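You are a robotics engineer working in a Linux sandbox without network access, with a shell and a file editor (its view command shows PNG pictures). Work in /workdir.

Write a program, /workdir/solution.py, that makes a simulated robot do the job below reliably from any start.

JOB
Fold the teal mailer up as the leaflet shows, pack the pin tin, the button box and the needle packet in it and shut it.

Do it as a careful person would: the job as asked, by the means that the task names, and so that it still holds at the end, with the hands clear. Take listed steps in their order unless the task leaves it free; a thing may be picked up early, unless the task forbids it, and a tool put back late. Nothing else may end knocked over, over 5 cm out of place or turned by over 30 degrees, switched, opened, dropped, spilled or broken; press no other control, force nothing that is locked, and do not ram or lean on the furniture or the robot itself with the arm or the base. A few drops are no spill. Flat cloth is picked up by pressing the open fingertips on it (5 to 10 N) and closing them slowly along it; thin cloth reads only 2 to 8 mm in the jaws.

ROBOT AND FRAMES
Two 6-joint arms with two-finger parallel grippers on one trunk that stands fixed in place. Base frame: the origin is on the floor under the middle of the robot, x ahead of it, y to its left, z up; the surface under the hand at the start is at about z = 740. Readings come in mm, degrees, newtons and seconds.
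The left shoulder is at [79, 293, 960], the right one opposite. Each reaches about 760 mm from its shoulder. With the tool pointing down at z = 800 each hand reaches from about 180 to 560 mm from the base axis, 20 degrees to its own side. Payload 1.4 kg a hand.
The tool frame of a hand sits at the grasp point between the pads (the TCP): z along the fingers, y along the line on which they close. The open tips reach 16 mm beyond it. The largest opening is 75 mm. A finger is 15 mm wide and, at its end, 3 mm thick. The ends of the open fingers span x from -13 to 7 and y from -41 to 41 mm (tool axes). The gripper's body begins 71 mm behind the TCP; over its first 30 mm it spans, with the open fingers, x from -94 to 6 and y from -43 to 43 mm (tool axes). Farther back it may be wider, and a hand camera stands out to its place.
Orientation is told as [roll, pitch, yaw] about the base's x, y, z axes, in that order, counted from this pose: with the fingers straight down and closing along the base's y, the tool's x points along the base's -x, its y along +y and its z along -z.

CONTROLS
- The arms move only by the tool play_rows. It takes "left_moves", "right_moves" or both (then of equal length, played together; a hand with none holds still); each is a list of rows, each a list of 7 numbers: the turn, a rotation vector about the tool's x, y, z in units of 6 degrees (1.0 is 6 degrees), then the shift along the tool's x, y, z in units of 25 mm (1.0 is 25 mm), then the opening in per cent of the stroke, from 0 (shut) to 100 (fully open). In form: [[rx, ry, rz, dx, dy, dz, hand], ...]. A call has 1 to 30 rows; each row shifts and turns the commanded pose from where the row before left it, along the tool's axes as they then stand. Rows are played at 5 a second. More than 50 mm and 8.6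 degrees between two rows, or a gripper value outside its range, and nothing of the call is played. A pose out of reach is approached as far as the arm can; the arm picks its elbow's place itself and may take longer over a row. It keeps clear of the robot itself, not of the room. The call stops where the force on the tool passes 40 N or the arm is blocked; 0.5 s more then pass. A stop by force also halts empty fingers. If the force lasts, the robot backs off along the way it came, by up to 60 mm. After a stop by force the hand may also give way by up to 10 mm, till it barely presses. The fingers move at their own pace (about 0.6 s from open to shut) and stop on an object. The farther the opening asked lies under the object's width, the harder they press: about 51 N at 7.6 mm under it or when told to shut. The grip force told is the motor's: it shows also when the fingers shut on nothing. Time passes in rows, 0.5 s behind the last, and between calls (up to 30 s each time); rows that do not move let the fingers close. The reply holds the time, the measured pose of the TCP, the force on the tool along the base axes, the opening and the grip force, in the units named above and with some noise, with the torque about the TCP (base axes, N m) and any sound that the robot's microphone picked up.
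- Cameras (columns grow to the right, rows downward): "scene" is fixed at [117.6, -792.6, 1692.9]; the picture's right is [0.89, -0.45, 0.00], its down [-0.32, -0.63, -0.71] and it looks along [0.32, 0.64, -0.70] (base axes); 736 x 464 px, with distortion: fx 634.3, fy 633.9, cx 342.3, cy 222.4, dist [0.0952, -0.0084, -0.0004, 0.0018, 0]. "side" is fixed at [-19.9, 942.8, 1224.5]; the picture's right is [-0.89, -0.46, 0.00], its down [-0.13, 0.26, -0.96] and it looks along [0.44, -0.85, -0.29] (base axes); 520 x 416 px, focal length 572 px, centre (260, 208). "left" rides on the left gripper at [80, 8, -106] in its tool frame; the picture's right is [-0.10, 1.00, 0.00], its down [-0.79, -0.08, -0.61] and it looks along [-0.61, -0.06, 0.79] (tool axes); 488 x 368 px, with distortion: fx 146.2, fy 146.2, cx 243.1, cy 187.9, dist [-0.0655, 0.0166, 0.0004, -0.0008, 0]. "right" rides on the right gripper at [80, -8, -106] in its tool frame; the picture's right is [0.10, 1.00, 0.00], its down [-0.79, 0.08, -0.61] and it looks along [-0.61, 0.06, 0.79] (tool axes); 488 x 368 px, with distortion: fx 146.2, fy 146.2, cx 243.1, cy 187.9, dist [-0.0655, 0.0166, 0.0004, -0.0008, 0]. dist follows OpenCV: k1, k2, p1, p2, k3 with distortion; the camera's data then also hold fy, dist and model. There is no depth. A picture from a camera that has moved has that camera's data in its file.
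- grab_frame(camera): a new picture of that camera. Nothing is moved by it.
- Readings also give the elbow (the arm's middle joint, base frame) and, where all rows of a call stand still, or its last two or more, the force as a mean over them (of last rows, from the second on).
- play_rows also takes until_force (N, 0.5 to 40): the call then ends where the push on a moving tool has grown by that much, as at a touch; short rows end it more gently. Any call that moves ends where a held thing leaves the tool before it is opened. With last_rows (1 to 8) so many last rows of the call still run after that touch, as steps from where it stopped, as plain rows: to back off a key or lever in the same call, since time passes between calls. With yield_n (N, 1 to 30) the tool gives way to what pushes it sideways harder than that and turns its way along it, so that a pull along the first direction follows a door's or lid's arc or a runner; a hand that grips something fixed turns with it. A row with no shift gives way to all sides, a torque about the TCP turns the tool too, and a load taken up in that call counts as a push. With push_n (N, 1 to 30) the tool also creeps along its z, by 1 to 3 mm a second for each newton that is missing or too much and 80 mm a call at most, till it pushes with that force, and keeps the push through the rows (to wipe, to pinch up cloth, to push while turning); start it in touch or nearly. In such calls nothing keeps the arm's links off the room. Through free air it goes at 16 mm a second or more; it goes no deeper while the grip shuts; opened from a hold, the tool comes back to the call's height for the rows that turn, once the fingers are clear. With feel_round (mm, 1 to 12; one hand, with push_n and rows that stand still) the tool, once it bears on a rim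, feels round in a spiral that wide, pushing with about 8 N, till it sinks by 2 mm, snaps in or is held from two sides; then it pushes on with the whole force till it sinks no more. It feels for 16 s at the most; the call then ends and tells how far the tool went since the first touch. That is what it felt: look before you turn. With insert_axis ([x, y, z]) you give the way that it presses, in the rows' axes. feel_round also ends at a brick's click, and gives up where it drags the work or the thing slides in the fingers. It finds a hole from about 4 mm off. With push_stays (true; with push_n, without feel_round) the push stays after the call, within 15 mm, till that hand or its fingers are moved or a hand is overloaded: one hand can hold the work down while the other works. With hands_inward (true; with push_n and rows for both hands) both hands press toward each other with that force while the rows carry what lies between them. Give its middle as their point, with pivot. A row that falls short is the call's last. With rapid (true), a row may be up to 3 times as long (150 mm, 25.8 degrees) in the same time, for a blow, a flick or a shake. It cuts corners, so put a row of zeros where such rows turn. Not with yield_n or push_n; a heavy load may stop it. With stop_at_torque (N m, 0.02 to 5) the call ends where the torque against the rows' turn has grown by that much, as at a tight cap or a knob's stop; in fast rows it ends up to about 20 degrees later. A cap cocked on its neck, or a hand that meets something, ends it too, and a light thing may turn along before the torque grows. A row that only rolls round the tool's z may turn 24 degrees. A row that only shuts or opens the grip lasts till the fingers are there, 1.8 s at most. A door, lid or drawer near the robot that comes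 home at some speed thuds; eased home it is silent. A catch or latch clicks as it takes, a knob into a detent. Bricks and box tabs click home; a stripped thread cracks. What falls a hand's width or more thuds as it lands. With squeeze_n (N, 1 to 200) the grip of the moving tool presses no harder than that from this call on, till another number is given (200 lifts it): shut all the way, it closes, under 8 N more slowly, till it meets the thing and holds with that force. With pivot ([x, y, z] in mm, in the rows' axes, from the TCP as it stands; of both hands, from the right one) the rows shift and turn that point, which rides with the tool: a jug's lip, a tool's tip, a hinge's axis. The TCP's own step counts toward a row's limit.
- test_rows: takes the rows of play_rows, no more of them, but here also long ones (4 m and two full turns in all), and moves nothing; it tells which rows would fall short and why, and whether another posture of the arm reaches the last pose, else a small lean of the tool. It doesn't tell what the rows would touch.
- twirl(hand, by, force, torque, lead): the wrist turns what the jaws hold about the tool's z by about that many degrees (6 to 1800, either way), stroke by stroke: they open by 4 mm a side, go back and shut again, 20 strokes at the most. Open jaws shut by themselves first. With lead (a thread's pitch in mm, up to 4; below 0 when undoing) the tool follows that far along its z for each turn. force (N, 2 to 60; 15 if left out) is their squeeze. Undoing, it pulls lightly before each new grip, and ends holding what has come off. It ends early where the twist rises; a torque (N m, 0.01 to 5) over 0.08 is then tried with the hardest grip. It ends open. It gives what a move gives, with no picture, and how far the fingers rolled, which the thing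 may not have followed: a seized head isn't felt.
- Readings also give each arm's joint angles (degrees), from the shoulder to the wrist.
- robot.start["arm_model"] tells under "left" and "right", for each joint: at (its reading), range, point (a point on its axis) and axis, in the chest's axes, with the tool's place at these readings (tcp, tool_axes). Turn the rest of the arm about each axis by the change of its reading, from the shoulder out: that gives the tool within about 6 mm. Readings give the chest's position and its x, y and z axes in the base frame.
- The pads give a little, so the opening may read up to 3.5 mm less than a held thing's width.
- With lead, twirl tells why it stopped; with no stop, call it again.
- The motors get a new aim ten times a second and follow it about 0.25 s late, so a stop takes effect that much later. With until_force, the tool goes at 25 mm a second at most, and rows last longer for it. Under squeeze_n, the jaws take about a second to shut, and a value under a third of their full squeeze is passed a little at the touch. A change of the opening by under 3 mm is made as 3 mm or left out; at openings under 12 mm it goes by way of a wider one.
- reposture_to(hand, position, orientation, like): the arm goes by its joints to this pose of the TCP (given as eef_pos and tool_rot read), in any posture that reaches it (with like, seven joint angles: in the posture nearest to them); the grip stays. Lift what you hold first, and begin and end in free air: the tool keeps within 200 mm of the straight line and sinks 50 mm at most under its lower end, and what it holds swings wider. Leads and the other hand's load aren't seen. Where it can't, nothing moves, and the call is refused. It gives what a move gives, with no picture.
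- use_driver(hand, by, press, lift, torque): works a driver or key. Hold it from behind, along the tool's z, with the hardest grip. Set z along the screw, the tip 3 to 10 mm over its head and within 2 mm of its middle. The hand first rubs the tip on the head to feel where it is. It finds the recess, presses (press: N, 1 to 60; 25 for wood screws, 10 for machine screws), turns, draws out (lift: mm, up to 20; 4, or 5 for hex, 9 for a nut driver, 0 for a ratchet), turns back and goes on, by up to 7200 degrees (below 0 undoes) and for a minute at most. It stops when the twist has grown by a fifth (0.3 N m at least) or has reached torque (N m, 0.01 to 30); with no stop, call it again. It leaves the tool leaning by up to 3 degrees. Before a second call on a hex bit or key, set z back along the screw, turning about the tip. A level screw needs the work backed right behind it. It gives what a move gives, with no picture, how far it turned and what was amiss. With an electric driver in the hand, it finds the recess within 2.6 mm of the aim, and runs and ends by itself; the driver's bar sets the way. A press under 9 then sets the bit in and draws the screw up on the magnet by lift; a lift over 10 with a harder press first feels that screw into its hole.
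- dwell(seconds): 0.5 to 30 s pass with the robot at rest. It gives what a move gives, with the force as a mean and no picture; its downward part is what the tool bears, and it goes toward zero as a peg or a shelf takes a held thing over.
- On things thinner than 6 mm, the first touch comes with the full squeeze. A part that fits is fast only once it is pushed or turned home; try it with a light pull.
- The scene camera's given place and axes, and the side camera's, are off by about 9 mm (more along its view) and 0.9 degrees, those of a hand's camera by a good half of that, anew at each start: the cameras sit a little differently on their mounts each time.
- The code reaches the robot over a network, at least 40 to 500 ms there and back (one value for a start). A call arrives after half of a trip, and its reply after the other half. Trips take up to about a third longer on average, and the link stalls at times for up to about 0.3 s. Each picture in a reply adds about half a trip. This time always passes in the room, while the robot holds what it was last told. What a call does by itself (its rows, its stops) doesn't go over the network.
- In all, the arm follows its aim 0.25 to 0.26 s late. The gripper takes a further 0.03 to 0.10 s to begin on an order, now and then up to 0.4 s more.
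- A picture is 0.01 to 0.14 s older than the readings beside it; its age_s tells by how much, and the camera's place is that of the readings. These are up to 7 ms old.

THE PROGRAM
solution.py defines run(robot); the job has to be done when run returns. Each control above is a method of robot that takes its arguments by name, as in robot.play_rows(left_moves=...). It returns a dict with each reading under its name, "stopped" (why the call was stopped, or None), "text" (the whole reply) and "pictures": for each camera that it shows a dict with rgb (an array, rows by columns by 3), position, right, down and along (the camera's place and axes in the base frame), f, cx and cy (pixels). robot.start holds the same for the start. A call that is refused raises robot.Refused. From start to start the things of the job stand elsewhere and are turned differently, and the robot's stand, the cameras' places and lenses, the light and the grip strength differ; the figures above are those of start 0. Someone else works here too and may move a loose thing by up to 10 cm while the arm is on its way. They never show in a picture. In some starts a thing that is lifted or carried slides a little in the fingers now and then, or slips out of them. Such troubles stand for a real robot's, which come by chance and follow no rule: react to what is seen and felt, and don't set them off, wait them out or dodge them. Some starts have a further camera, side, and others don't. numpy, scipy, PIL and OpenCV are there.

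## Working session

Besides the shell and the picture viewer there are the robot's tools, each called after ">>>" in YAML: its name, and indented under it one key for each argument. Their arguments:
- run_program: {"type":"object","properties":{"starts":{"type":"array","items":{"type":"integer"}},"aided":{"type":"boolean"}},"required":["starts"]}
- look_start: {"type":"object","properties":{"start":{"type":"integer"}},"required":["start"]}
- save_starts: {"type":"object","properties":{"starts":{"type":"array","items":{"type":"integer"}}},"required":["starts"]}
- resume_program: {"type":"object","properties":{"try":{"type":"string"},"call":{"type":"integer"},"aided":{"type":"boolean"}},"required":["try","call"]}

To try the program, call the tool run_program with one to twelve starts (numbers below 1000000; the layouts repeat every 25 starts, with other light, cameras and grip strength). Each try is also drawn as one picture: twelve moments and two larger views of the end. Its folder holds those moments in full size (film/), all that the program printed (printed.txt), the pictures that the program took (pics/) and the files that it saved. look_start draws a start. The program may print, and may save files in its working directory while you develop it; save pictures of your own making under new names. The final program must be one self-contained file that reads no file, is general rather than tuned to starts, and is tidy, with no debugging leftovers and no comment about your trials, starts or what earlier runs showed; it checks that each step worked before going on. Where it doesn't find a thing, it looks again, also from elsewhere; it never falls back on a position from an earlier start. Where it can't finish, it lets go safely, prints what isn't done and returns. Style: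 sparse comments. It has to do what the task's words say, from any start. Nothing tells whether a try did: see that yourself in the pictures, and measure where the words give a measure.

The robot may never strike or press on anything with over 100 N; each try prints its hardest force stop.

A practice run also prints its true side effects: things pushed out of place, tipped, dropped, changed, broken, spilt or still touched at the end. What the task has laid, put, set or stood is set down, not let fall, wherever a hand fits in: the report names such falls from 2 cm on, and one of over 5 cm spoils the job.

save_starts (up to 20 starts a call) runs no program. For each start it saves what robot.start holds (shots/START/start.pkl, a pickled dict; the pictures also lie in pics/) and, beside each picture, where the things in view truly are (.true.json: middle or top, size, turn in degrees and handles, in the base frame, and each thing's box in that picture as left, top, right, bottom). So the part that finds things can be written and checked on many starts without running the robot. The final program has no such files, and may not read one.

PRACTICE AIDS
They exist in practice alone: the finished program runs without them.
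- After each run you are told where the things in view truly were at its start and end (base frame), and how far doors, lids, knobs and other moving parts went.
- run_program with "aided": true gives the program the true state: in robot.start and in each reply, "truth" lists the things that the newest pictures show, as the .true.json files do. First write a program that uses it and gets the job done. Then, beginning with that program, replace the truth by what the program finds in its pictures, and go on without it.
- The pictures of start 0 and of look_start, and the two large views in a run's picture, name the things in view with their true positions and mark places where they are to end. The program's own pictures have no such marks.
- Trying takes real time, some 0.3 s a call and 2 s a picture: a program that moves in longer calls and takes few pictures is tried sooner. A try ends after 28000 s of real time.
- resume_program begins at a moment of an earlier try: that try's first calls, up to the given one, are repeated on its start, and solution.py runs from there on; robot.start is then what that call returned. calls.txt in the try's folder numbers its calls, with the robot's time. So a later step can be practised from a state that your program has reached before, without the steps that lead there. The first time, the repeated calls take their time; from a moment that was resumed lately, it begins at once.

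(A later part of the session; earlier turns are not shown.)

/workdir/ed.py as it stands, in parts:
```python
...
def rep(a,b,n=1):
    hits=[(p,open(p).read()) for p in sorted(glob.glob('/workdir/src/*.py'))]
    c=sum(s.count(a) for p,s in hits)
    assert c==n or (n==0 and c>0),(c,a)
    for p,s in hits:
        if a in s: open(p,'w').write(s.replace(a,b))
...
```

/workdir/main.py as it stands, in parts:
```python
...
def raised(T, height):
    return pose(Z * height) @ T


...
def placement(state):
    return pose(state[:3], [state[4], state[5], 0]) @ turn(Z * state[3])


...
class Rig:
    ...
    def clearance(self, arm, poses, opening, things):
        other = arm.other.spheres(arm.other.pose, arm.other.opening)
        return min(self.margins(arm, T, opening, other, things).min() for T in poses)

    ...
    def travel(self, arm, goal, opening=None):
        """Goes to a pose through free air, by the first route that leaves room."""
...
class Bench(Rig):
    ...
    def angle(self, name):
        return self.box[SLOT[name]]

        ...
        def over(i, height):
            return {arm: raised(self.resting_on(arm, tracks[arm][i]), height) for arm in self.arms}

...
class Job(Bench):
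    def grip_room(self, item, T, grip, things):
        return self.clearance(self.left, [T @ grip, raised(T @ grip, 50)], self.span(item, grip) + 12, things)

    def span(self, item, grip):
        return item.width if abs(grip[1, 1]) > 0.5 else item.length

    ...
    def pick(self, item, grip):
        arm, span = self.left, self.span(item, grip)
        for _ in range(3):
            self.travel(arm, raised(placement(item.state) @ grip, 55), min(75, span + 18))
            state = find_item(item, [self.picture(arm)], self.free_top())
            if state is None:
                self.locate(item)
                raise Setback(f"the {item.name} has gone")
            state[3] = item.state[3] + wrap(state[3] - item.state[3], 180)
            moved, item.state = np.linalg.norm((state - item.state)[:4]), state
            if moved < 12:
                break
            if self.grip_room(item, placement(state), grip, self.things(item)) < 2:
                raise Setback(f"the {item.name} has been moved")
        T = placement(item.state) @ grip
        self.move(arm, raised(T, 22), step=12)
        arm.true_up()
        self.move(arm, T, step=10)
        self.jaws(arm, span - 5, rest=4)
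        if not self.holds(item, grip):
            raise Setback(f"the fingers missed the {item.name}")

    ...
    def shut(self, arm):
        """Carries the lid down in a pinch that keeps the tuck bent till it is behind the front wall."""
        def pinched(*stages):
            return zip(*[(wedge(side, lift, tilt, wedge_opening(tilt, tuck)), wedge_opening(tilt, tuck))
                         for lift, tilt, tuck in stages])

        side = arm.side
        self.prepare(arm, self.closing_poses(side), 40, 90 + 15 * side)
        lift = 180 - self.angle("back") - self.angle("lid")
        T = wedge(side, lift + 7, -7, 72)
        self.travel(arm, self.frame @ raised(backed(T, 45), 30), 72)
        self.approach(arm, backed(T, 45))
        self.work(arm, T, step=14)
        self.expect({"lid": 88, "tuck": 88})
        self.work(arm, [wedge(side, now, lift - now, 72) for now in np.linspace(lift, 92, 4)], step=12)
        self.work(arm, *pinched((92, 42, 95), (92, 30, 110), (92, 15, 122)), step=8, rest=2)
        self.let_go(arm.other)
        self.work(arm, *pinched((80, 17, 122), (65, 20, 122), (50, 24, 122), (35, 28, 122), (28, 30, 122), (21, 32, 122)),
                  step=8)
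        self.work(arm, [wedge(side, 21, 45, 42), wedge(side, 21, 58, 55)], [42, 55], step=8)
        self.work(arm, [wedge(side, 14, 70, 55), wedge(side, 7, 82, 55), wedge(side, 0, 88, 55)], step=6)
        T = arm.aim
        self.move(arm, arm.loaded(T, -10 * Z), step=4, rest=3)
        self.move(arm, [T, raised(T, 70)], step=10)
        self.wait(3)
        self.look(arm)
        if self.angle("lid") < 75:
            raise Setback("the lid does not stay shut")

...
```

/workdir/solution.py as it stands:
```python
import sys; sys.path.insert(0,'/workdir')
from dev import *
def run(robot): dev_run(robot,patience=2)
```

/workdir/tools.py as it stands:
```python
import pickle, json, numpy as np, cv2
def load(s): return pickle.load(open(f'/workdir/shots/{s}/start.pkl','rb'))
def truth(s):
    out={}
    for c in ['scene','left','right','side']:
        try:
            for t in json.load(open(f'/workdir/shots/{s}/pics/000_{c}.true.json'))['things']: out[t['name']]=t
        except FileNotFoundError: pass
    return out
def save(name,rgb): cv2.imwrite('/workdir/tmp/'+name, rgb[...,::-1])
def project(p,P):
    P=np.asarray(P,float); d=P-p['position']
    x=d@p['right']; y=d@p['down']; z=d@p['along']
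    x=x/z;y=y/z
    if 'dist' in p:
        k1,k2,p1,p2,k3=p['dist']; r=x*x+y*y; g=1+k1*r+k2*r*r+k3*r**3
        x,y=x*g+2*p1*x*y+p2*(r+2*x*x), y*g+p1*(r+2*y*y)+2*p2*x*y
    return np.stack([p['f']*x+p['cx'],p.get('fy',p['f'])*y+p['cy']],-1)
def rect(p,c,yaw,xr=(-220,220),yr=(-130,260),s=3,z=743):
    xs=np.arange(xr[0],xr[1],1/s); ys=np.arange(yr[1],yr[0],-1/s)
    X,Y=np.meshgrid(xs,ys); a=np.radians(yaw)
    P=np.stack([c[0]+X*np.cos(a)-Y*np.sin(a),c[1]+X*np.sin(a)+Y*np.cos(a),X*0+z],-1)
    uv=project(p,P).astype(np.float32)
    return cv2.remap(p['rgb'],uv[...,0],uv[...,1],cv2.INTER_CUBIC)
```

```bash
cd /workdir && cat dev.py fake.py dryrun.py
```

```text
import sys,pickle,time,copy,traceback,glob,os; sys.path.insert(0,'/workdir')
import main
from main import *
np.set_printoptions(precision=1,suppress=True,linewidth=220)
LOG=open('log.txt','w'); TRACE=open('trace.txt','w'); MOVES=[]
def log(*a,**k): print(*a,file=LOG,flush=True,**k)
main.print=lambda *a:log('!!',*a)
def f0(v): return ','.join(f'{x:.0f}' for x in v)
TNAME={'front wall':'front','back wall':'back','lid':'lid','tuck flap':'tuck'}
for n,s in(('left',-1),('right',1)):
    for a,b in(('front ear','front ear'),('back ear','back ear'),('outer wall','outer wall'),('wall top','wall top'),('inner wall','inner wall'),('lid wing','wing')): TNAME[f'{n} {a}']=(b,s)
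def short(k): return k if isinstance(k,str) else k[0][0]+k[0].split()[-1][:3]+'-+'[k[1]>0]
class Spy:
    def __init__(s,robot,g): s.robot=robot; s.g=g
    def __getattr__(s,k):
        f=getattr(s.robot,k)
        if k in('play_rows','dwell'): s.g.calls+=1
        return f
    def grab_frame(s,**k):
        s.g.calls+=1; r=s.robot.grab_frame(**k); s.g.spy({'t':s.g.t,**r}); return r
class Dev(Job):
    def __init__(s,robot):
        s.calls=0; s.truth=flat_state(0,0,0); s.titems={}; s.pics=[]; s.tilt=0; s.age=np.zeros(22); s.aided='truth' in robot.start; s.fmax=0
        super().__init__(Spy(robot,s)); s.note(robot.start)
    def note(s,r):
        s.spy(r)
        if 'left the tool' in (r.get('stopped') or ''): log('  left',s.calls)
        elif r.get('stopped') or 'out of reach' in r['text']: log('   STOP',s.calls,[l[:260] for l in r['text'].split('\n') if 'reach' in l or 'stop' in l or 'short' in l],'qL',f0(np.delete(r['left_joint angles'],2)),'qR',f0(np.delete(r['right_joint angles'],2)))
        for l in r['text'].split('\n'):
            if 'heard' in l: log('   ',s.calls,l[:80])
        s.fmax=max(s.fmax,*[np.linalg.norm(r[h+'_contact_force']) for h in('left','right')])
        super().note(r)
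        if s.box is not None: s.trace()
        return r
    def trace(s):
        fr=[f.name+':'+str(f.lineno) for f in traceback.extract_stack() if f.filename.endswith('main.py') and f.name not in('play','move','work','note','jaws','move_both','wait','approach')][-1]
        out=f'{s.calls} {fr}'; B=inv(s.frame); last=s.__dict__.setdefault('last',{})
        for a in s.arms:
            p=apply(B@a.pose,TIP); k=last.get(a.name)
            if k is None or np.linalg.norm(k[:3]-p)>1 or abs(k[3]-a.width)>.6:
                out+=f" {a.name[0]} {f0(p)} d{f0(p-apply(B@a.aim,TIP))} F{f0(B[:3,:3]@a.reply[a.name+'_contact_force'])} w{a.width:.1f}"; last[a.name]=np.r_[p,a.width]
        if s.aided:
            old=last.setdefault('truth',s.truth.copy())
            for k,i in SLOT.items():
                if abs(s.truth[i]-old[i])>2: out+=f' {short(k)}={s.truth[i]:.0f}'; old[i]=s.truth[i]
            if np.abs(s.truth-old)[:4].max()>1 or abs(s.tilt-last.get('tilt',0))>1: old[:4]=s.truth[:4]; last['tilt']=s.tilt; out+=' box'+f0([*apply(B,s.truth[:3])[:2],wrap(s.truth[3]-s.box[3]),s.tilt])
        print(out,file=TRACE,flush=True)
    def spy(s,r):
        for t in r.get('truth',[]):
            if t['name']=='teal mailer': s.truth[[0,1,3]]=*t['centre'][:2],t['yaw']; s.tilt=t['tilt']; s.age[0]=r['t']
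            elif t['name'][12:] in TNAME: k=SLOT[TNAME[t['name'][12:]]]; s.truth[k]=t['now']; s.age[k]=r['t']
            elif 'teal' not in t['name']: s.titems[t['name']]=(*t['centre'],t.get('yaw'),t.get('tilt'))
    @property
    def t(s): return s.left.reply['t']
    def picture(s,arm):
        v=super().picture(arm); r={k:x for k,x in arm.reply.items() if k not in('truth','text','pictures')}
        s.pics.append(dict(h=arm.name,r=r,p=v.lens,errors=arm.errors.copy(),truth=s.truth.copy(),age=s.t-s.age,items=dict(s.titems),box=None if s.box is None else s.box.copy(),expected=dict(s.expected),locked=dict(s.locked),call=s.calls)); return v
    def place(s):
        e=wrap(s.box-s.truth)[[0,1,3]]
        return f0(s.box[[0,1,3]])+(' err %.1f,%.1f,%.1f'%tuple(e) if s.aided else '')
    def look(s,arm,like=None):
        if s.seen_by is arm: return
        n=len(s.pics); old=s.box.copy(); exp=dict(s.expected)
        try: super().look(arm,like)
        finally:
            out=[]
            for k,i in SLOT.items():
                fresh=s.aided and s.t-s.age[i]<1
                if k in exp or abs(s.box[i]-old[i])>5 or (fresh and abs(s.box[i]-s.truth[i])>6): out.append(f'{short(k)} {s.box[i]:.0f}'+(f'/{s.truth[i]:.0f}' if fresh else ''))
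            log(f'  look {arm.name[0]} #{n}'+'+'*(len(s.pics)-n-1),s.place(),f'mv {np.hypot(*(s.box-old)[:2]):.0f}',*out)
    def find_blank_again(s,arm): super().find_blank_again(arm); log('  blank',s.place())
    def carry(s,arm,place): log('  carry',arm.name[0],f0(place)); super().carry(arm,place)
    def push(s,*a): lag=super().push(*a); log(f'  push lag {lag:.1f}'); return lag
    def check_grip(s,arm):
        if not 1<arm.width<4.5: log('  width',arm.width)
        super().check_grip(arm)
    def titem(s,item):
        t=[v for k,v in s.titems.items() if item.name in k]
        return t[0] if t else None
    def ierr(s,item):
        t=s.titem(item)
        if item.state is None: return 'none'
        return f0(item.state[[0,1,3]])+(' err %.1f,%.1f,%.0f z%.0f tilt%.0f'%(item.state[0]-t[0],item.state[1]-t[1],wrap(item.state[3]-t[3],180),t[2],t[4] or 0) if t else '')
    def pick(s,item,grip):
        try: super().pick(item,grip)
        finally: log('  pick',item.name[:3],s.ierr(item),'w',s.left.width)
    def locate(s,item):
        try: super().locate(item)
        finally: log('  locate',item.name[:3],s.ierr(item),'in box',f0(apply(inv(s.frame),item.state[:3])) if item.state is not None else '')
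    def is_inside(s,item):
        r=super().is_inside(item); t=s.titem(item)
        log('  inside',item.name[:3],r,f0(apply(inv(placement(s.truth)),t[:3]))+' yaw%.0f tilt%.0f'%(wrap(t[3]-s.truth[3],180),t[4] or 0) if t else ''); return r
    def survey(s):
        super().survey(); log('  survey',s.place(),'table',f0([s.near,np.median(s.far),s.left_end,s.right_end]),*[s.ierr(i) for i in s.items],sep=' | ')
    def dump(s):
        pickle.dump(dict(pics=s.pics,mount={a.name:a.mount for a in s.arms},errors={a.name:a.errors for a in s.arms}),open('pics.pkl','wb'))
    def attempt(s,name,step,*args):
        s.save(); log(f'[{s.index}] {name} t={s.t:.0f} call={s.calls} F{s.fmax:.0f}'); s.fmax=0; s.index+=1
        if s.index>s.until: raise KeyboardInterrupt
        return super().attempt(name,step,*args)
    def withdraw(s):
        s.fails+=1
        if s.fails>s.patience: raise KeyboardInterrupt
        super().withdraw()
    def save(s):
        d={k:v for k,v in s.__dict__.items() if k not in('robot','pics','until','patience','fails')}
        if s.index>5: d['sightings']=[]
        if s.index>0:
            keep=[a.reply for a in s.arms]
            for a in s.arms: a.reply={k:x for k,x in a.reply.items() if k!='pictures'}
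            ev=[(v,v.evidence,v.rgb,v.yellowness) for v,*_ in s.sightings]
            for v,*_ in ev: v.evidence=v.rgb=v.yellowness=None
            pickle.dump(d,open(f'state{s.index:02d}.pkl','wb'))
            for v,a,b,c in ev: v.evidence,v.rgb,v.yellowness=a,b,c
            for a,r in zip(s.arms,keep): a.reply=r
    def steps(s): return super().steps()[s.index:]
def dev_run(robot,resume=None,until=99,patience=99,cls=None):
    cls=cls or Dev
    if resume:
        g=cls.__new__(cls); d=glob.glob(f'/workdir/runs/{resume[0]}*')[0]
        g.__dict__.update(pickle.load(open(f'{d}/state{resume[1]:02d}.pkl','rb'))); g.robot=Spy(robot,g); g.pics=[]; g.__dict__.setdefault('clicks_before',{})
    else: g=cls(robot); g.index=0
    g.until,g.patience,g.fails=until,patience,0
    try: g.carry_out()
    except KeyboardInterrupt: log('cut at',g.t,g.calls)
    except Exception: log(traceback.format_exc())
    g.dump()
import sys,os; sys.path.insert(0,'/workdir')
from main import *
import tools
from scipy.spatial.transform import Rotation as Rot
class Fake:
    class Refused(Exception): pass
    def __init__(s,n):
        s.start=tools.load(n); s.start['truth']=list(tools.truth(n).values()); s.A={h:Arm(h,s.start) for h in('left','right')}
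        s.T={h:a.reading for h,a in s.A.items()}; s.w={h:75 for h in s.A}; s.t=0; s.watch=None
    def reply(s):
        r={'stopped':None,'text':'','truth':[],'pictures':s.start['pictures'],'t':s.t}
        for h,T in s.T.items():
            r.update({h+'_eef_pos':T[:3,3],h+'_tool_rot':Rot.from_matrix(T[:3,:3]@np.diag([-1,1,-1])).as_euler('xyz',degrees=True),h+'_joint angles':np.insert(s.A[h].solve(T)[0],2,0),h+'_gripper_width':s.w[h],h+'_finger_force':0,h+'_contact_force':np.zeros(3)})
        return r
    def play_rows(s,left_moves=None,right_moves=None,**kw):
        M={h:m for h,m in(('left',left_moves),('right',right_moves)) if m}; s.t+=.8
        for i in range(len(next(iter(M.values())))):
            s.t+=.2
            for h,m in M.items():
                r=np.array(m[i]); assert np.linalg.norm(r[:3])*6<8.6 and np.linalg.norm(r[3:6])<2 and 0<=r[6]<=100
                s.T[h]=s.T[h]@pose(r[3:6]*25,r[:3]*6); s.w[h]=r[6]*.75
            if s.watch: s.watch([h for h,m in M.items() if np.abs(m[i][:6]).max()>1e-4])
        return s.reply()
    def dwell(s,seconds): s.t+=seconds; return s.reply()
    def grab_frame(s,camera): return s.reply()
import sys,os,time,traceback; sys.path.insert(0,'/workdir'); os.chdir('/workdir/tmp')
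from fake import *
from dev import *
import main
LAY={0:(300,230),1:(200,230),3:(350,180),5:(200,180),8:(350,330),14:(300,280),19:(250,180),21:(150,230)}
NAMES='far reel plat hous table other things joint'.split()
class Dry(Dev):
    def survey(s):
        for a in s.arms: s.travel(a,s.home_pose(a),75)
        s.box=s.truth.copy(); s.box[6:]=0; s.near,s.left_end=LAY[s.n]; s.far=np.full(GRID.shape[1],s.near+(330. if s.n==8 else 400.)); s.right_end=s.left_end-690+24
        if s.n==8: s.far[GRID[0,:,1]>200]=760
        s.middle=min(s.left_end-300,0)
        for it in s.items:
            t=[v for k,v in s.titems.items() if it.name in k][0]; it.state=np.array([t[0],t[1],748,t[3],0,0.]); it.true=it.state.copy()
    def look(s,arm,like=None):
        if s.seen_by is arm: return
        h=[a.hold for a in s.arms]; Job.look(s,arm,like); s.looks+=1; s.left.hold,s.right.hold=h
    def measure(s,views): return creased(s.box,s.expected)
    def picture(s,arm): return None
    def sight_blank(s,v): return True
    def find_blank_again(s,arm):
        Job.find_blank_again(s,arm); print('    blank at',f0(s.box[[0,1,3]]))
    def check_grip(s,arm): pass
    def holds(s,*a): return True
    def lock_side(s,arm,c): s.clicks+=1; super().lock_side(arm,c)
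    def locate(s,item): Job.locate(s,item)
    def carry(s,arm,place): print('    carry',arm.name,f0(s.box[[0,1,3]]),'->',f0(place)); super().carry(arm,place)
    def travel(s,arm,goal,opening=None):
        s.free=True; super().travel(arm,goal,opening); s.free=False
    def is_inside(s,item): Job.is_inside(s,item) if 0 else 0; return item is s.__dict__.get('cur') and len(s.locked)>0 and item.state is None
    def put(s,item,grip,T,h,*a): print('    put',item.name,f0(item.state[[0,1,3]]),'->',f0(state_of(T)[[0,1,3]])); s.cur=item; super().put(item,grip,T,h,*a)
main.find_item=lambda item,views,t:item.state.copy()
def go(n):
    R=Fake(n); g=Dry(R); g.n=n; g.index=0; g.looks=0; g.free=False; low={}; cache={}
    def watch(hs):
        for h in hs:
            a=g.arms[h=='right']; o=a.other
            key=(None if g.box is None else g.box.tobytes(),str(g.expected),str([i.state for i in g.items]))
            if cache.get('k')!=key: cache.update(k=key,t=g.things(),l=cKDTree(g.loose_points()))
            m=g.margins(a,R.T[h],R.w[h],o.spheres(R.T[o.name],R.w[o.name]),cache['t'] if g.free else cache['l'])
            for k,v in zip(NAMES,m): k=h[0]+('~' if g.free else ':')+k; low[k]=min(low.get(k,99),v)
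    R.watch=watch; print('== start',n)
    for name,step,*args in g.steps():
        low.clear(); t0=R.t; c0=time.time(); l0=g.looks
        try: step(*args)
        except Exception: print(name,traceback.format_exc()); return
        print(f'{name[:28]:28s} {R.t-t0:4.0f}s cpu{time.time()-c0:3.0f} looks{g.looks-l0}',' '.join(f'{k}={v:.0f}' for k,v in low.items() if v<10))
    print('total',R.t)
for n in map(int,sys.argv[1:]): go(n)
```

```bash
cd /workdir && cat ed.py && python3 - <<'E'
from ed import *
rep('''    def grip_room(self, item, T, grip, things):
        return self.clearance(self.left, [T @ grip, raised(T @ grip, 50)], self.span(item, grip) + 12, things)
''','''    def over(self, T):
        """A pose over a grip from which the camera looks down on it."""
        return raised(T, max(55, TABLE + 145 - (T @ self.left.mount)[2, 3]))

    def grip_room(self, item, T, grip, things):
        return self.clearance(self.left, [T @ grip, self.over(T @ grip)], self.span(item, grip) + 12, things)
''')
rep('self.travel(arm, raised(placement(item.state) @ grip, 55), min(75, span + 18))','self.travel(arm, self.over(placement(item.state) @ grip), min(75, span + 18))')
rep('if self.angle("lid") < 75:','if self.angle("lid") < 70:')
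E
(for n in 0 3 8 14; do ./dr $n > tmp/dr$n.txt & done; wait; cat tmp/dr0.txt tmp/dr3.txt tmp/dr8.txt tmp/dr14.txt); nproc
```

```text
import glob
def rep(a,b,n=1):
    hits=[(p,open(p).read()) for p in sorted(glob.glob('/workdir/src/*.py'))]
    c=sum(s.count(a) for p,s in hits)
    assert c==n or (n==0 and c>0),(c,a)
    for p,s in hits:
        if a in s: open(p,'w').write(s.replace(a,b))
def func(name,new,cls_indent='    '):
    import re
    pat=re.compile(r'^'+cls_indent+r'def '+name+r'\(.*?(?=\n\n+'+r'(?:'+cls_indent+r'(?:def |@)|\S)|\n*\Z)',re.S|re.M)
    hits=[(p,open(p).read()) for p in sorted(glob.glob('/workdir/src/*.py'))]
    hits=[(p,s) for p,s in hits if pat.search(s)]
    assert len(hits)==1 and len(pat.findall(hits[0][1]))==1,(name,len(hits))
    p,s=hits[0]; open(p,'w').write(pat.sub(lambda m:new.strip('\n'),s))
== start 0
total 952.0000000000456
== start 3
total 968.200000000048
== start 8
fold the back wall 94s cpu 11 looks4 l:table=-9 r:reel=-1
total 938.4000000000449
== start 14
total 956.600000000046
2
```

```bash
cd /workdir && ./sol "patience=3" && cat solution.py
```

```text
import sys; sys.path.insert(0,'/workdir')
from dev import *
def run(robot): dev_run(robot,patience=3)
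```

>>> run_program:
  starts: [27,29,31,32]
  aided: true

```text
start 27: the program ran to its end; ended at 935 s after 406 calls; force stops 1, the hardest at 43 N; side effects: parcel front is still touched; parcel right inner is still touched; picture: runs/068_start27/film.png
truly, at the start (base frame, mm): teal mailer middle [488.0, -218.0, 741.0], turned -116.0 degrees; pin tin middle [430.0, -30.0, 748.0], turned 82.0 degrees; teal mailer inside top [492.0, -220.0, 743.0], turned -116.0 degrees; button box middle [529.0, 101.0, 748.0], turned 117.0 degrees; needle packet middle [673.0, 81.0, 748.0], turned 176.0 degrees; teal mailer right front ear middle [381.0, -271.0, 741.0], turned to -0.0 degrees (shut 90.0, open 0.0); teal mailer front wall middle [422.0, -185.0, 741.0], turned to 0.0 degrees (shut 90.0, open 0.0); teal mailer right outer wall middle [441.0, -313.0, 741.0], turned to -0.0 degrees (shut 90.0, open 0.0); teal mailer right wall top middle [427.0, -341.0, 741.0], turned to -0.0 degrees (shut 90.0, open 0.0); teal mailer right inner wall middle [414.0, -368.0, 741.0], turned to -0.0 degrees (shut 90.0, open 0.0); teal mailer left front ear middle [465.0, -101.0, 741.0], turned to -0.0 degrees (shut 90.0, open 0.0); teal mailer right back ear middle [511.0, -335.0, 741.0], turned to 0.0 degrees (shut 90.0, open 0.0); teal mailer back wall middle [554.0, -251.0, 741.0], turned to -0.0 degrees (shut 90.0, open 0.0); teal mailer left outer wall middle [535.0, -123.0, 741.0], turned to -0.0 degrees (shut 90.0, open 0.0); teal mailer left wall top middle [548.0, -95.0, 741.0], turned to -0.0 degrees (shut 90.0, open 0.0); ribbon reel middle [404.0, -495.0, 778.0], turned 0.0 degrees
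truly, at the end (base frame, mm): teal mailer middle [377.0, -141.0, 741.0], turned 94.0 degrees; pin tin middle [420.0, 187.0, 748.0], turned -180.0 degrees; teal mailer inside top [373.0, -141.0, 743.0], turned 94.0 degrees; button box middle [523.0, 187.0, 748.0], turned 179.0 degrees; needle packet middle [341.0, 189.0, 748.0], turned 180.0 degrees; teal mailer right wall top middle [372.0, -65.0, 797.0], turned to 83.9 degrees (shut 90.0, open 0.0); teal mailer front wall middle [425.0, -138.0, 769.0], turned to 87.8 degrees (shut 90.0, open 0.0); teal mailer right inner wall middle [373.0, -76.0, 772.0], turned to 80.8 degrees (shut 90.0, open 0.0); teal mailer left front ear middle [409.0, -214.0, 768.0], turned to 90.0 degrees (shut 90.0, open 0.0); teal mailer right outer wall middle [372.0, -62.0, 769.0], turned to 88.8 degrees (shut 90.0, open 0.0); teal mailer right back ear middle [337.0, -68.0, 772.0], turned to 88.9 degrees (shut 90.0, open 0.0); teal mailer right front ear middle [400.0, -64.0, 768.0], turned to 89.3 degrees (shut 90.0, open 0.0); teal mailer right lid wing middle [271.0, -61.0, 819.0], turned to 0.1 degrees (shut 90.0, open 0.0); teal mailer left back ear middle [346.0, -219.0, 772.0], turned to 88.2 degrees (shut 90.0, open 0.0); teal mailer back wall middle [322.0, -144.0, 768.0], turned to 71.8 degrees (shut 90.0, open 0.0); teal mailer left outer wall middle [384.0, -247.0, 742.0], turned to 0.7 degrees (shut 90.0, open 0.0)
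truly, parts that move: teal mailer right front ear turns from 90 (shut) to 0 (open) degrees: -0 at the start, -18.2 to 154.6 on the way, 89.3 at the end; teal mailer front wall turns from 90 (shut) to 0 (open) degrees: 0 at the start, -0.1 to 142.8 on the way, 87.8 at the end; teal mailer right outer wall turns from 90 (shut) to 0 (open) degrees: -0 at the start, -0 to 90.6 on the way, 88.8 at the end; teal mailer right wall top turns from 90 (shut) to 0 (open) degrees: -0 at the start, -0 to 83.9 on the way, 83.9 at the end; teal mailer right inner wall turns from 90 (shut) to 0 (open) degrees: -0 at the start, -0 to 115.8 on the way, 80.8 at the end; teal mailer left front ear turns from 90 (shut) to 0 (open) degrees: -0 at the start, -18.2 to 152 on the way, 90 at the end; teal mailer right back ear turns from 90 (shut) to 0 (open) degrees: 0 at the start, -13.5 to 148.9 on the way, 88.9 at the end; teal mailer back wall turns from 90 (shut) to 0 (open) degrees: -0 at the start, -0.1 to 147.1 on the way, 71.8 at the end

start 29: the program ran to its end; ended at 1179 s after 480 calls; force stops 0; side effects: none; picture: runs/068_start29/film.png
truly, at the start (base frame, mm): teal mailer middle [412.0, -29.0, 741.0], turned -91.0 degrees; pin tin middle [649.0, 137.0, 748.0], turned -26.0 degrees; teal mailer inside top [416.0, -29.0, 743.0], turned -91.0 degrees; button box middle [692.0, 219.0, 748.0], turned 62.0 degrees; needle packet middle [518.0, 223.0, 748.0], turned -57.0 degrees; teal mailer right front ear middle [337.0, -122.0, 741.0], turned to -0.0 degrees (shut 90.0, open 0.0); teal mailer front wall middle [338.0, -27.0, 741.0], turned to 0.0 degrees (shut 90.0, open 0.0); teal mailer right outer wall middle [409.0, -135.0, 741.0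], turned to -0.0 degrees (shut 90.0, open 0.0); teal mailer right wall top middle [408.0, -166.0, 741.0], turned to -0.0 degrees (shut 90.0, open 0.0); teal mailer left front ear middle [342.0, 68.0, 741.0], turned to -0.0 degrees (shut 90.0, open 0.0); teal mailer left inner wall middle [416.0, 138.0, 741.0], turned to -0.0 degrees (shut 90.0, open 0.0); teal mailer right inner wall middle [408.0, -196.0, 741.0], turned to -0.0 degrees (shut 90.0, open 0.0); teal mailer left wall top middle [415.0, 108.0, 741.0], turned to -0.0 degrees (shut 90.0, open 0.0); teal mailer left outer wall middle [414.0, 77.0, 741.0], turned to -0.0 degrees (shut 90.0, open 0.0); teal mailer right back ear middle [482.0, -126.0, 741.0], turned to 0.0 degrees (shut 90.0, open 0.0); teal mailer back wall middle [486.0, -31.0, 741.0], turned to -0.0 degrees (shut 90.0, open 0.0)
truly, at the end (base frame, mm): teal mailer middle [364.0, 8.0, 741.0], turned 83.0 degrees; pin tin middle [382.0, -17.0, 751.0], turned -97.0 degrees; teal mailer inside top [360.0, 8.0, 743.0], turned 83.0 degrees; button box middle [388.0, 42.0, 751.0], turned -96.0 degrees; needle packet middle [339.0, 14.0, 751.0], turned -97.0 degrees; teal mailer front wall middle [410.0, 2.0, 769.0], turned to 90.4 degrees (shut 90.0, open 0.0); teal mailer left front ear middle [380.0, -70.0, 767.0], turned to 89.4 degrees (shut 90.0, open 0.0); teal mailer tuck flap middle [396.0, 4.0, 849.0], turned to 86.4 degrees (shut 90.0, open 0.0); teal mailer left inner wall middle [355.0, -63.0, 769.0], turned to 85.2 degrees (shut 90.0, open 0.0); teal mailer left wall top middle [354.0, -67.0, 796.0], turned to 94.1 degrees (shut 90.0, open 0.0); teal mailer left outer wall middle [354.0, -70.0, 769.0], turned to 89.5 degrees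 (shut 90.0, open 0.0); teal mailer left lid wing middle [354.0, -57.0, 817.0], turned to 93.5 degrees (shut 90.0, open 0.0); teal mailer lid middle [348.0, 10.0, 830.0], turned to 40.6 degrees (shut 90.0, open 0.0); teal mailer left back ear middle [328.0, -63.0, 767.0], turned to 89.4 degrees (shut 90.0, open 0.0); teal mailer right front ear middle [399.0, 79.0, 767.0], turned to 89.4 degrees (shut 90.0, open 0.0); teal mailer back wall middle [318.0, 14.0, 769.0], turned to 90.9 degrees (shut 90.0, open 0.0)
truly, parts that move: teal mailer right front ear turns from 90 (shut) to 0 (open) degrees: -0 at the start, -21.8 to 156.4 on the way, 89.4 at the end; teal mailer front wall turns from 90 (shut) to 0 (open) degrees: 0 at the start, 0 to 144.1 on the way, 90.4 at the end; teal mailer right outer wall turns from 90 (shut) to 0 (open) degrees: -0 at the start, -0 to 90.6 on the way, 89.6 at the end; teal mailer right wall top turns from 90 (shut) to 0 (open) degrees: -0 at the start, -0 to 80.5 on the way, 79.9 at the end; teal mailer left front ear turns from 90 (shut) to 0 (open) degrees: -0 at the start, -21.8 to 157 on the way, 89.4 at the end; teal mailer left inner wall turns from 90 (shut) to 0 (open) degrees: -0 at the start, -0 to 109.9 on the way, 85.2 at the end; teal mailer right inner wall turns from 90 (shut) to 0 (open) degrees: -0 at the start, -0 to 110.6 on the way, 99.3 at the end; teal mailer left wall top turns from 90 (shut) to 0 (open) degrees: -0 at the start, -0 to 99.3 on the way, 94.1 at the end

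start 31: the program ran to its end; ended at 525 s after 220 calls; force stops 0; side effects: none; picture: runs/068_start31/film.png
truly, at the start (base frame, mm): teal mailer middle [311.0, -57.0, 741.0], turned -109.0 degrees; pin tin middle [265.0, 148.0, 748.0], turned -134.0 degrees; teal mailer inside top [315.0, -59.0, 743.0], turned -109.0 degrees; button box middle [556.0, 130.0, 748.0], turned 106.0 degrees; needle packet middle [479.0, 113.0, 748.0], turned -138.0 degrees; teal mailer left inner wall middle [366.0, 100.0, 741.0], turned to -0.0 degrees (shut 90.0, open 0.0); teal mailer left wall top middle [356.0, 72.0, 741.0], turned to -0.0 degrees (shut 90.0, open 0.0); teal mailer left front ear middle [274.0, 56.0, 741.0], turned to -0.0 degrees (shut 90.0, open 0.0); teal mailer left outer wall middle [346.0, 43.0, 741.0], turned to -0.0 degrees (shut 90.0, open 0.0); teal mailer right front ear middle [211.0, -123.0, 741.0], turned to -0.0 degrees (shut 90.0, open 0.0); teal mailer right outer wall middle [276.0, -157.0, 741.0], turned to -0.0 degrees (shut 90.0, open 0.0); teal mailer front wall middle [241.0, -33.0, 741.0], turned to 0.0 degrees (shut 90.0, open 0.0); teal mailer right wall top middle [266.0, -187.0, 741.0], turned to -0.0 degrees (shut 90.0, open 0.0); teal mailer right inner wall middle [256.0, -215.0, 741.0], turned to -0.0 degrees (shut 90.0, open 0.0); teal mailer right back ear middle [348.0, -171.0, 741.0], turned to 0.0 degrees (shut 90.0, open 0.0); teal mailer left back ear middle [411.0, 8.0, 741.0], turned to 0.0 degrees (shut 90.0, open 0.0)
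truly, at the end (base frame, mm): teal mailer middle [360.0, 5.0, 741.0], turned 175.0 degrees; pin tin middle [314.0, 190.0, 748.0], turned 0.0 degrees; teal mailer inside top [359.0, 1.0, 743.0], turned 175.0 degrees; button box middle [551.0, 190.0, 748.0], turned 180.0 degrees; needle packet middle [476.0, 189.0, 748.0], turned 0.0 degrees; teal mailer front wall middle [364.0, 53.0, 769.0], turned to 86.4 degrees (shut 90.0, open 0.0); teal mailer right front ear middle [270.0, 64.0, 767.0], turned to -11.5 degrees (shut 90.0, open 0.0); teal mailer back wall middle [356.0, -45.0, 769.0], turned to 81.7 degrees (shut 90.0, open 0.0); teal mailer lid middle [353.0, -79.0, 829.0], turned to -33.8 degrees (shut 90.0, open 0.0); teal mailer right outer wall middle [254.0, 13.0, 742.0], turned to 0.1 degrees (shut 90.0, open 0.0); teal mailer right lid wing middle [267.0, -72.0, 829.0], turned to 0.2 degrees (shut 90.0, open 0.0); teal mailer right back ear middle [262.0, -43.0, 766.0], turned to -17.1 degrees (shut 90.0, open 0.0); teal mailer right wall top middle [223.0, 16.0, 742.0], turned to 0.0 degrees (shut 90.0, open 0.0); teal mailer left front ear middle [458.0, 49.0, 767.0], turned to -11.5 degrees (shut 90.0, open 0.0); teal mailer right inner wall middle [193.0, 18.0, 742.0], turned to 0.0 degrees (shut 90.0, open 0.0); teal mailer tuck flap middle [349.0, -125.0, 880.0], turned to 0.8 degrees (shut 90.0, open 0.0)
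truly, parts that move: teal mailer left inner wall turns from 90 (shut) to 0 (open) degrees: -0 at the start, -0 to -0 on the way, 0 at the end; teal mailer left wall top turns from 90 (shut) to 0 (open) degrees: -0 at the start, -0 to 0.7 on the way, 0.5 at the end; teal mailer left front ear turns from 90 (shut) to 0 (open) degrees: -0 at the start, -26.1 to 0.5 on the way, -11.5 at the end; teal mailer left outer wall turns from 90 (shut) to 0 (open) degrees: -0 at the start, -0.1 to 0.6 on the way, 0 at the end; teal mailer right front ear turns from 90 (shut) to 0 (open) degrees: -0 at the start, -26.1 to 0.3 on the way, -11.5 at the end; teal mailer right outer wall turns from 90 (shut) to 0 (open) degrees: -0 at the start, -0 to 0.4 on the way, 0.1 at the end; teal mailer front wall turns from 90 (shut) to 0 (open) degrees: 0 at the start, 0 to 145.6 on the way, 86.4 at the end; teal mailer right wall top turns from 90 (shut) to 0 (open) degrees: -0 at the start, -0 to -0 on the way, 0 at the end

start 32: the program ran to its end; ended at 1147 s after 440 calls; force stops 0; side effects: parcel front is still touched; picture: runs/068_start32/film.png
truly, at the start (base frame, mm): teal mailer middle [447.0, -123.0, 741.0], turned -91.0 degrees; pin tin middle [559.0, 164.0, 748.0], turned 76.0 degrees; teal mailer inside top [451.0, -123.0, 743.0], turned -91.0 degrees; button box middle [554.0, 65.0, 748.0], turned 162.0 degrees; needle packet middle [635.0, 152.0, 748.0], turned -76.0 degrees; teal mailer right front ear middle [372.0, -217.0, 741.0], turned to -0.0 degrees (shut 90.0, open 0.0); teal mailer front wall middle [373.0, -122.0, 741.0], turned to 0.0 degrees (shut 90.0, open 0.0); teal mailer right outer wall middle [444.0, -229.0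, 741.0], turned to -0.0 degrees (shut 90.0, open 0.0); teal mailer right wall top middle [444.0, -260.0, 741.0], turned to -0.0 degrees (shut 90.0, open 0.0); teal mailer right inner wall middle [443.0, -290.0, 741.0], turned to -0.0 degrees (shut 90.0, open 0.0); teal mailer left front ear middle [377.0, -27.0, 741.0], turned to -0.0 degrees (shut 90.0, open 0.0); teal mailer right back ear middle [517.0, -220.0, 741.0], turned to 0.0 degrees (shut 90.0, open 0.0); teal mailer back wall middle [521.0, -125.0, 741.0], turned to -0.0 degrees (shut 90.0, open 0.0); teal mailer left outer wall middle [449.0, -17.0, 741.0], turned to -0.0 degrees (shut 90.0, open 0.0); teal mailer left wall top middle [450.0, 13.0, 741.0], turned to -0.0 degrees (shut 90.0, open 0.0); teal mailer left back ear middle [521.0, -30.0, 741.0], turned to 0.0 degrees (shut 90.0, open 0.0)
truly, at the end (base frame, mm): teal mailer middle [391.0, -25.0, 741.0], turned 94.0 degrees; pin tin middle [555.0, 191.0, 748.0], turned -179.0 degrees; teal mailer inside top [387.0, -25.0, 743.0], turned 94.0 degrees; button box middle [477.0, 191.0, 748.0], turned -180.0 degrees; needle packet middle [404.0, 190.0, 748.0], turned 0.0 degrees; teal mailer front wall middle [437.0, -22.0, 769.0], turned to 90.7 degrees (shut 90.0, open 0.0); teal mailer right front ear middle [413.0, 52.0, 767.0], turned to 89.4 degrees (shut 90.0, open 0.0); teal mailer right inner wall middle [387.0, 47.0, 769.0], turned to 85.1 degrees (shut 90.0, open 0.0); teal mailer right wall top middle [387.0, 51.0, 796.0], turned to 94.1 degrees (shut 90.0, open 0.0); teal mailer right outer wall middle [386.0, 54.0, 769.0], turned to 89.5 degrees (shut 90.0, open 0.0); teal mailer right back ear middle [360.0, 49.0, 768.0], turned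 to 89.4 degrees (shut 90.0, open 0.0); teal mailer back wall middle [344.0, -27.0, 769.0], turned to 89.3 degrees (shut 90.0, open 0.0); teal mailer left front ear middle [422.0, -98.0, 767.0], turned to 89.5 degrees (shut 90.0, open 0.0); teal mailer lid middle [315.0, -29.0, 831.0], turned to -39.8 degrees (shut 90.0, open 0.0); teal mailer left inner wall middle [397.0, -113.0, 798.0], turned to 55.7 degrees (shut 90.0, open 0.0); teal mailer left back ear middle [369.0, -101.0, 768.0], turned to 88.8 degrees (shut 90.0, open 0.0)
truly, parts that move: teal mailer right front ear turns from 90 (shut) to 0 (open) degrees: -0 at the start, -25.7 to 155.4 on the way, 89.4 at the end; teal mailer front wall turns from 90 (shut) to 0 (open) degrees: 0 at the start, -0.4 to 145.5 on the way, 90.7 at the end; teal mailer right outer wall turns from 90 (shut) to 0 (open) degrees: -0 at the start, -0 to 90.7 on the way, 89.5 at the end; teal mailer right wall top turns from 90 (shut) to 0 (open) degrees: -0 at the start, -0 to 95 on the way, 94.1 at the end; teal mailer right inner wall turns from 90 (shut) to 0 (open) degrees: -0 at the start, -0 to 108.6 on the way, 85.1 at the end; teal mailer left front ear turns from 90 (shut) to 0 (open) degrees: -0 at the start, -25.7 to 152.5 on the way, 89.5 at the end; teal mailer right back ear turns from 90 (shut) to 0 (open) degrees: 0 at the start, -46.8 to 149.3 on the way, 89.4 at the end; teal mailer back wall turns from 90 (shut) to 0 (open) degrees: -0 at the start, -0.1 to 151.4 on the way, 89.3 at the end
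```

```bash
cd /workdir && ./lg 068
```

```text
== 068_start27
[11] roll and lock the left side wall t=602 call=247 F11| carry r 393,-133,93| look l #36 392,-136,93 err -1.4,-1.9,-0.4 mv 3| look l #37 390,-134,92 err -1.7,-1.2,-0.2 mv 2 back 83/83| look l #38 388,-138,92 err -0.8,-1.6,-0.4 mv 4 back 79/80 owal+ 48/49 wtop+ 31 iwal+ 59/62
!! Could not roll and lock the left side wall: the side wall did not lock.| look r #39 389,-136,92 err 0.5,0.1,-0.5 mv 2| look l #40 386,-138,92 err -1.3,-0.5,-0.3 mv 4| look l #41 386,-139,92 err 0.9,-0.9,0.3 mv 1 back 77/78 owal+ 50/51 wtop+ 39 iwal+ 67/66
!! Could not roll and lock the left side wall: the side wall did not lock.| look r #42 384,-137,92 err -1.3,1.0,0.4 mv 3| look l #43 383,-141,92 err -1.2,-1.9,-0.6 mv 4| look l #44 381,-141,93 err 0.3,-1.7,-0.4 mv 2 back 75/75 owal+ 46/49 wtop+ 48 iwal+ 61/69
!! Could not roll and lock the left side wall: the side wall did not lock.| look r #45 381,-138,93 err -0.1,0.6,-0.4 mv 2 wtop+ 49/42 iwal+ 61/69| look l #46 379,-141,93 err -0.4,-0.6,0.1 mv 3 iwal+ 61/69| STOP 406 ['stops so far: 1, the hardest at 43 N', 'row 5 (left hand): the force on the tool passed its limit at 43 N'] qL 47,61,50,67,88,47 qR 4,41,102,40,41,-87
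!! Could not roll and lock the left side wall: row 5 (left hand): the force on the tool passed its limit at 43 N.|cut at 935.0 406|
  tuck tries 1 | strokes 2 | | | cut at 935.0 406
== 068_start29
[1] put the pin tin aside t=82 call=31 F4| pick pin 654,134,-26 err 68.0,10.3,2 z748 tilt0 w 29.1
!! Could not put the pin tin aside: the fingers missed the pin tin.| pick pin 593,120,-29 err 6.8,-3.2,0 z748 tilt0 w 33.2
[20] shut the lid t=1082 call=440 F10| look l #59 407,0,102 err 0.9,0.1,0.6 mv 13 lid 42/41 tuck 85/86 wtop+ 87/80 iwal+ 92/99
!! Could not shut the lid: the lid does not stay shut.| look r #60 408,0,102 err 2.4,0.3,0.7 mv 2 wtop- 87/94 iwal- 92/85| width 0.0
!! Could not shut the lid: the fingers do not hold the card.| look r #61 388,1,92 err 3.7,-0.8,-0.4 mv 21 wtop+ 87/80 wtop- 87/94 iwal- 92/85| width 0.0
!! Could not shut the lid: the fingers do not hold the card.|cut at 1178.5 480|
  tuck tries 1 | strokes 2 | tuck 85 | True -22,-18,10 yaw1 tilt0 True 36,-18,10 yaw1 tilt0 True 2,26,10 yaw1 tilt0 | cut at 1178.5 480
== 068_start31
[1] put the pin tin aside t=84 call=32 F5| pick pin 262,146,45 err -3.3,-1.3,-1 z748 tilt0 w 33.1| STOP 42 ["left hand out of reach, approached as far as the arm can: row 1 (row 1: the arm would meet the robot's body; short by 3.0 mm and 0.0 degrees)"] qL 26,9,146,3,99,27 qR -12,19,96,74,81,-39
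!! Could not put the pin tin aside: out of reach.| locate pin 309,191,3 err -1.1,-1.3,1 z748 tilt0 in box -235,-83,6| pick pin 311,191,2 err 1.0,-1.1,-0 z748 tilt0 w 33.1
[7] fold the right front ear t=480 call=198 F30| STOP 200 ["left hand out of reach, approached as far as the arm can: row 3 (row 3: the arm would meet the robot's body; short by 11.0 mm and 0.0 degrees)"] qL 56,5,140,-5,125,43 qR -13,22,94,77,83,-43
!! Could not fold the right front ear: out of reach.| look l #29 358,4,175 err -2.2,-1.4,0.3 mv 2| STOP 210 ["left hand out of reach, approached as far as the arm can: row 3 (row 3: the arm would meet the robot's body; short by 12.0 mm and 0.0 degrees)"] qL 56,4,140,-6,124,42 qR -13,21,94,76,83,-43
!! Could not fold the right front ear: out of reach.| look l #30 358,3,175 err -1.7,-2.4,-0.0 mv 1| STOP 220 ["left hand out of reach, approached as far as the arm can: row 3 (row 3: the arm would meet the robot's body; short by 12.0 mm and 0.0 degrees)"] qL 56,5,140,-5,124,41 qR -13,21,95,76,83,-43
!! Could not fold the right front ear: out of reach.|cut at 525.3 220|
  tuck tries 2 | strokes 2 | | | cut at 525.3 220
== 068_start32
[7] fold the right front ear t=470 call=176 F28| carry l 428,-59,89| look r #27 425,-59,89 err 1.2,1.2,-0.7 mv 3 front 92/95| push lag -7.5| look r #28 419,-54,88 err 1.0,1.7,0.2 mv 8 front 91/93 fear- 48/45
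!! Could not fold the right front ear: the front ear does not stay in.| look l #29 418,-55,89 err 1.0,-0.2,0.4 mv 1 front 83/86| look r #30 418,-53,90 err 0.3,1.6,-0.4 mv 2| push lag -0.5| look r #31 419,-55,89 err 0.8,-0.5,-0.7 mv 2 front 84/86 fear- 91/90
[12] roll and lock the right side wall t=836 call=306 F22| look l #40 397,-126,91 err -0.8,-2.7,-0.1 mv 5 wtop+ 87/94 iwal+ 92/85| carry l 399,-34,93| look r #41 397,-31,93 err -0.2,2.0,-0.1 mv 4 wtop+ 87/94 iwal+ 92/85| look r #42 395,-27,93 err 0.8,2.8,-0.3 mv 4 wtop+ 87/94 iwal+ 92/85 owal- 38 wtop- 59 iwal- 45
!! Could not roll and lock the right side wall: the side wall did not lock.| look l #43 394,-30,93 err -1.0,-2.2,-0.3 mv 3 wtop+ 87/95 iwal+ 92/85| look r #44 395,-26,93 err 0.7,1.3,-0.1 mv 4 wtop+ 87/94 iwal+ 92/85| look r #45 390,-30,92 err 0.2,0.1,-0.5 mv 6 wtop+ 87/94 iwal+ 92/85 owal- 42 wtop- 67 iwal- 94/47
!! Could not roll and lock the right side wall: the side wall did not lock.| look l #46 391,-28,93 err 1.1,0.2,0.1 mv 2 wtop+ 87/95 iwal+ 92/85 iwal- 94/47| look r #47 393,-25,93 err 0.0,3.3,0.3 mv 4 wtop+ 87/94 iwal+ 92/85 owal- 47| left 419| look r #48 393,-24,93 err 2.1,1.1,-0.7 mv 1 wtop+ 87/94 iwal+ 92/85 owal- 45 wtop- 94 iwal- 91/56
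!! Could not roll and lock the right side wall: the side wall did not lock.|cut at 1146.6 440|
  tuck tries 2 | strokes 2 | | | cut at 1146.6 440
```

```bash
cd /workdir && ./trc 068_start27 247 300 | cut -c1-170; ./lg 068_start32 11 11; ./lg 068_start29 11 12
```

```text
248 travel:810 l 401,138,165 d0,5,1 F1,1,-0 w0.0 r -24,-52,30 d7,-0,9 F0,1,9 w2.6
249 carry:1305 l 399,135,161 d-1,2,-2 F0,2,-0 w0.0 r -24,-50,36 d0,1,1 F-0,1,-0 w2.6 box2,-1,0,2
250 carry:1306 r 16,24,36 d1,1,1 F-0,-3,-0 w2.6 box38,74,2,3
251 bear_down:1291 l 364,48,161 d-1,2,-2 F0,1,0 w0.0 r -27,-49,30 d7,-1,7 F-1,2,6 w2.6 box-1,-0,0,0
252 travel:810 l 63,52,161 d1,3,-3 F-1,-1,-0 w0.0
254 travel:810 l 72,29,132 d-3,-3,1 F3,2,-1 w29.9 r -24,-50,30 d7,-1,7 F0,0,6 w2.6
255 square_back_wall:1581 l 78,34,27 d3,2,-3 F2,2,0 w29.9
256 square_back_wall:1582 l 79,33,28 d4,2,-3 F-3,-1,6 w4.2 r -23,-48,30 d8,1,7 F-0,-1,10 w2.6 bear+=84 box4,0,-2,0
257 square_back_wall:1586 l 83,26,22 d-3,8,15 F-3,0,19 w4.2 r -23,-47,30 d8,3,7 F1,0,9 w2.6 back=84
258 square_back_wall:1587 l 81,27,26 d6,5,3 F-6,-2,3 w4.0
259 square_back_wall:1588 l 76,25,24 d1,1,-1 F-2,-2,-1 w26.0 r -23,-49,30 d8,0,7 F-1,-0,6 w2.6
260 square_back_wall:1589 l 76,23,114 d1,-0,-0 F-3,-3,-0 w26.0
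261 travel:810 l 132,-3,156 d4,2,-2 F0,-0,-0 w26.0
263 travel:810 l 213,-13,64 d2,2,-1 F0,-2,-1 w0.0 r -24,-51,30 d8,0,7 F-0,-0,7 w2.6
264 fold_side:1603 l 209,-15,67 d-2,0,2 F0,1,0 w0.0 r -25,-51,76 d-1,-0,1 F1,1,-0 w2.6 front=63 back=80 box1,-6,0,23
265 fold_side:1604 l 176,-15,6 d-1,-0,2 F2,1,1 w0.0 r -27,-51,75 d-3,0,0 F-1,1,-1 w2.6 box-4,-7,0,23
266 fold_side:1605 l 172,-11,21 d-0,-1,2 F1,-1,-1 w0.0 r -26,-49,34 d-2,2,-1 F-1,1,1 w2.6 front=84 owal+=12 wtop+=8 iwal+=7 box-2,-1,0,2
267 bear_down:1291 r -28,-48,30 d6,-0,7 F-1,2,7 w2.6 box-3,0,0,0
268 fold_side:1608 l 70,18,67 d-2,-0,2 F2,3,1 w50.4 bear+=91 owal+=91 wtop+=15 iwal+=12
269 fold_side:1609 l 63,16,33 d-2,-2,7 F-2,-2,3 w27.7 wtop+=74 iwal+=69
270 lock_side:1621 l 69,14,22 d-6,-4,6 F-3,-2,1 w27.7 iwal+=86
271 lock_side:1622 l 70,13,22 d-5,-5,6 F-2,-2,-0 w17.2 fear+=89 iwal+=93
272 limit_grip:730
273 lock_side:1624 l 73,14,23 d-2,-4,7 F3,2,-0 w8.8 wtop+=70 iwal+=110
274 lock_side:1625 l 73,15,19 d-5,-1,18 F-0,-1,23 w8.8
275 lock_side:1627 l 70,15,18 d-5,-3,6 F-2,-2,-0 w25.1 wtop+=65 iwal+=100
276 limit_grip:730
277 lock_side:1629 l 74,16,85 d-1,-2,5 F-1,-1,-1 w24.9 bear+=88 owal+=51 wtop+=42 iwal+=62
278 lock_side:1632 l 66,18,84 d-3,0,4 F2,1,1 w0.0 lid=-36
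279 lock_side:1634 l 64,12,74 d-5,-6,10 F0,1,0 w0.0
280 lock_side:1635 l 62,12,56 d-11,-1,14 F2,2,12 w0.0 bear+=100 wtop+=44 iwal+=76
281 lock_side:1636 l 64,16,89 d-5,-2,9 F-1,-2,-1 w0.0 r -27,-47,29 d7,0,7 F-0,0,8 w2.6 bear+=88 wtop+=42 iwal+=62
282 lock_side:1632 l 62,16,86 d-4,-2,6 F1,0,0 w0.0
283 lock_side:1634 l 64,16,65 d-2,-2,1 F3,2,-0 w0.0 owal+=45 wtop+=46 iwal+=70
284 lock_side:1635 l 57,15,54 d-13,1,12 F-1,-1,18 w0.0 fear+=95 bear+=117 owal+=53 wtop+=42 iwal+=78
285 lock_side:1636 l 63,19,81 d-3,1,1 F-0,-1,-1 w0.0 fear+=92 bear+=88 owal+=50 iwal+=62
286 lock_side:1632 l 69,15,80 d-3,-3,0 F-2,-1,-1 w0.0
287 lock_side:1634 l 66,14,71 d-6,-4,7 F-3,-2,0 w0.0
288 lock_side:1635 l 68,11,56 d-8,-3,14 F-2,-2,14 w0.0 bear+=92 wtop+=46 iwal+=74
289 lock_side:1636 l 69,13,87 d-4,-5,7 F-1,-0,-1 w0.0 bear+=88 wtop+=42 iwal+=62
290 travel:810 l 81,-32,174 d-1,-5,6 F-1,-2,0 w0.0
292 limit_grip:730 l 84,-34,174 d-0,-5,6 F-1,-2,-0 w0.0 r -23,-50,30 d7,0,7 F-0,0,7 w2.6
293 withdraw:1763 l 84,-35,178 d-1,-1,4 F-1,-3,-1 w0.0
294 travel:810 l 368,53,164 d-1,5,1 F0,0,-0 w0.0
295 limit_grip:730
296 withdraw:1763 l 369,47,164 d-0,-0,1 F-0,1,0 w0.0 r -24,-49,30 d-1,1,1 F0,1,-0 w16.5
297 withdraw:1765 r -62,-52,114 d-1,0,2 F-0,0,-1 w16.5
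298 travel:810 r -230,66,165 d0,1,2 F-0,-1,-0 w16.5
299 travel:810 r -92,-1,167 d1,-0,-2 F1,-2,0 w16.5
== 068_start32
[11] roll and lock the left side wall t=748 call=270 F10| carry r 410,-127,91| look l #37 406,-126,91 err 0.5,0.2,0.2 mv 4| look l #38 403,-124,90 err -0.1,-1.1,-0.2 mv 4 back 81/84 bear+ 93/84| 303 heard: click| look l #39 402,-124,90 err 2.2,0.4,0.4 mv 1 back 89/88 owal+ 87/90 wtop+ 100/94 iwal+ 92/85
== 068_start29
[11] roll and lock the left side wall t=602 call=244 F10| carry r 391,-102,92| look l #35 389,-104,92 err 0.5,-1.0,-0.2 mv 3| look l #36 385,-102,90 err 0.6,-0.6,0.2 mv 5 back 83/83 bear+ 91/84| 277 heard: click| look l #37 387,-104,90 err 1.0,-1.2,-0.0 mv 4 back 88/88 owal+ 88/90 wtop+ 100/80 iwal+ 88/99
[12] roll and lock the right side wall t=686 call=280 F19| look l #38 385,-106,90 err -1.8,-2.6,-0.4 mv 2 lid -41/-37 wtop+ 87/80| carry l 388,7,93| look r #39 384,10,93 err 1.3,1.1,-0.1 mv 5 wtop+ 87/80 iwal+ 92/99| left 305| 309 heard: click| look r #40 382,15,93 err 0.1,3.5,0.8 mv 5 wtop+ 87/80 iwal+ 92/99 owal- 87/90 wtop- 95/95 iwal- 92/84
```

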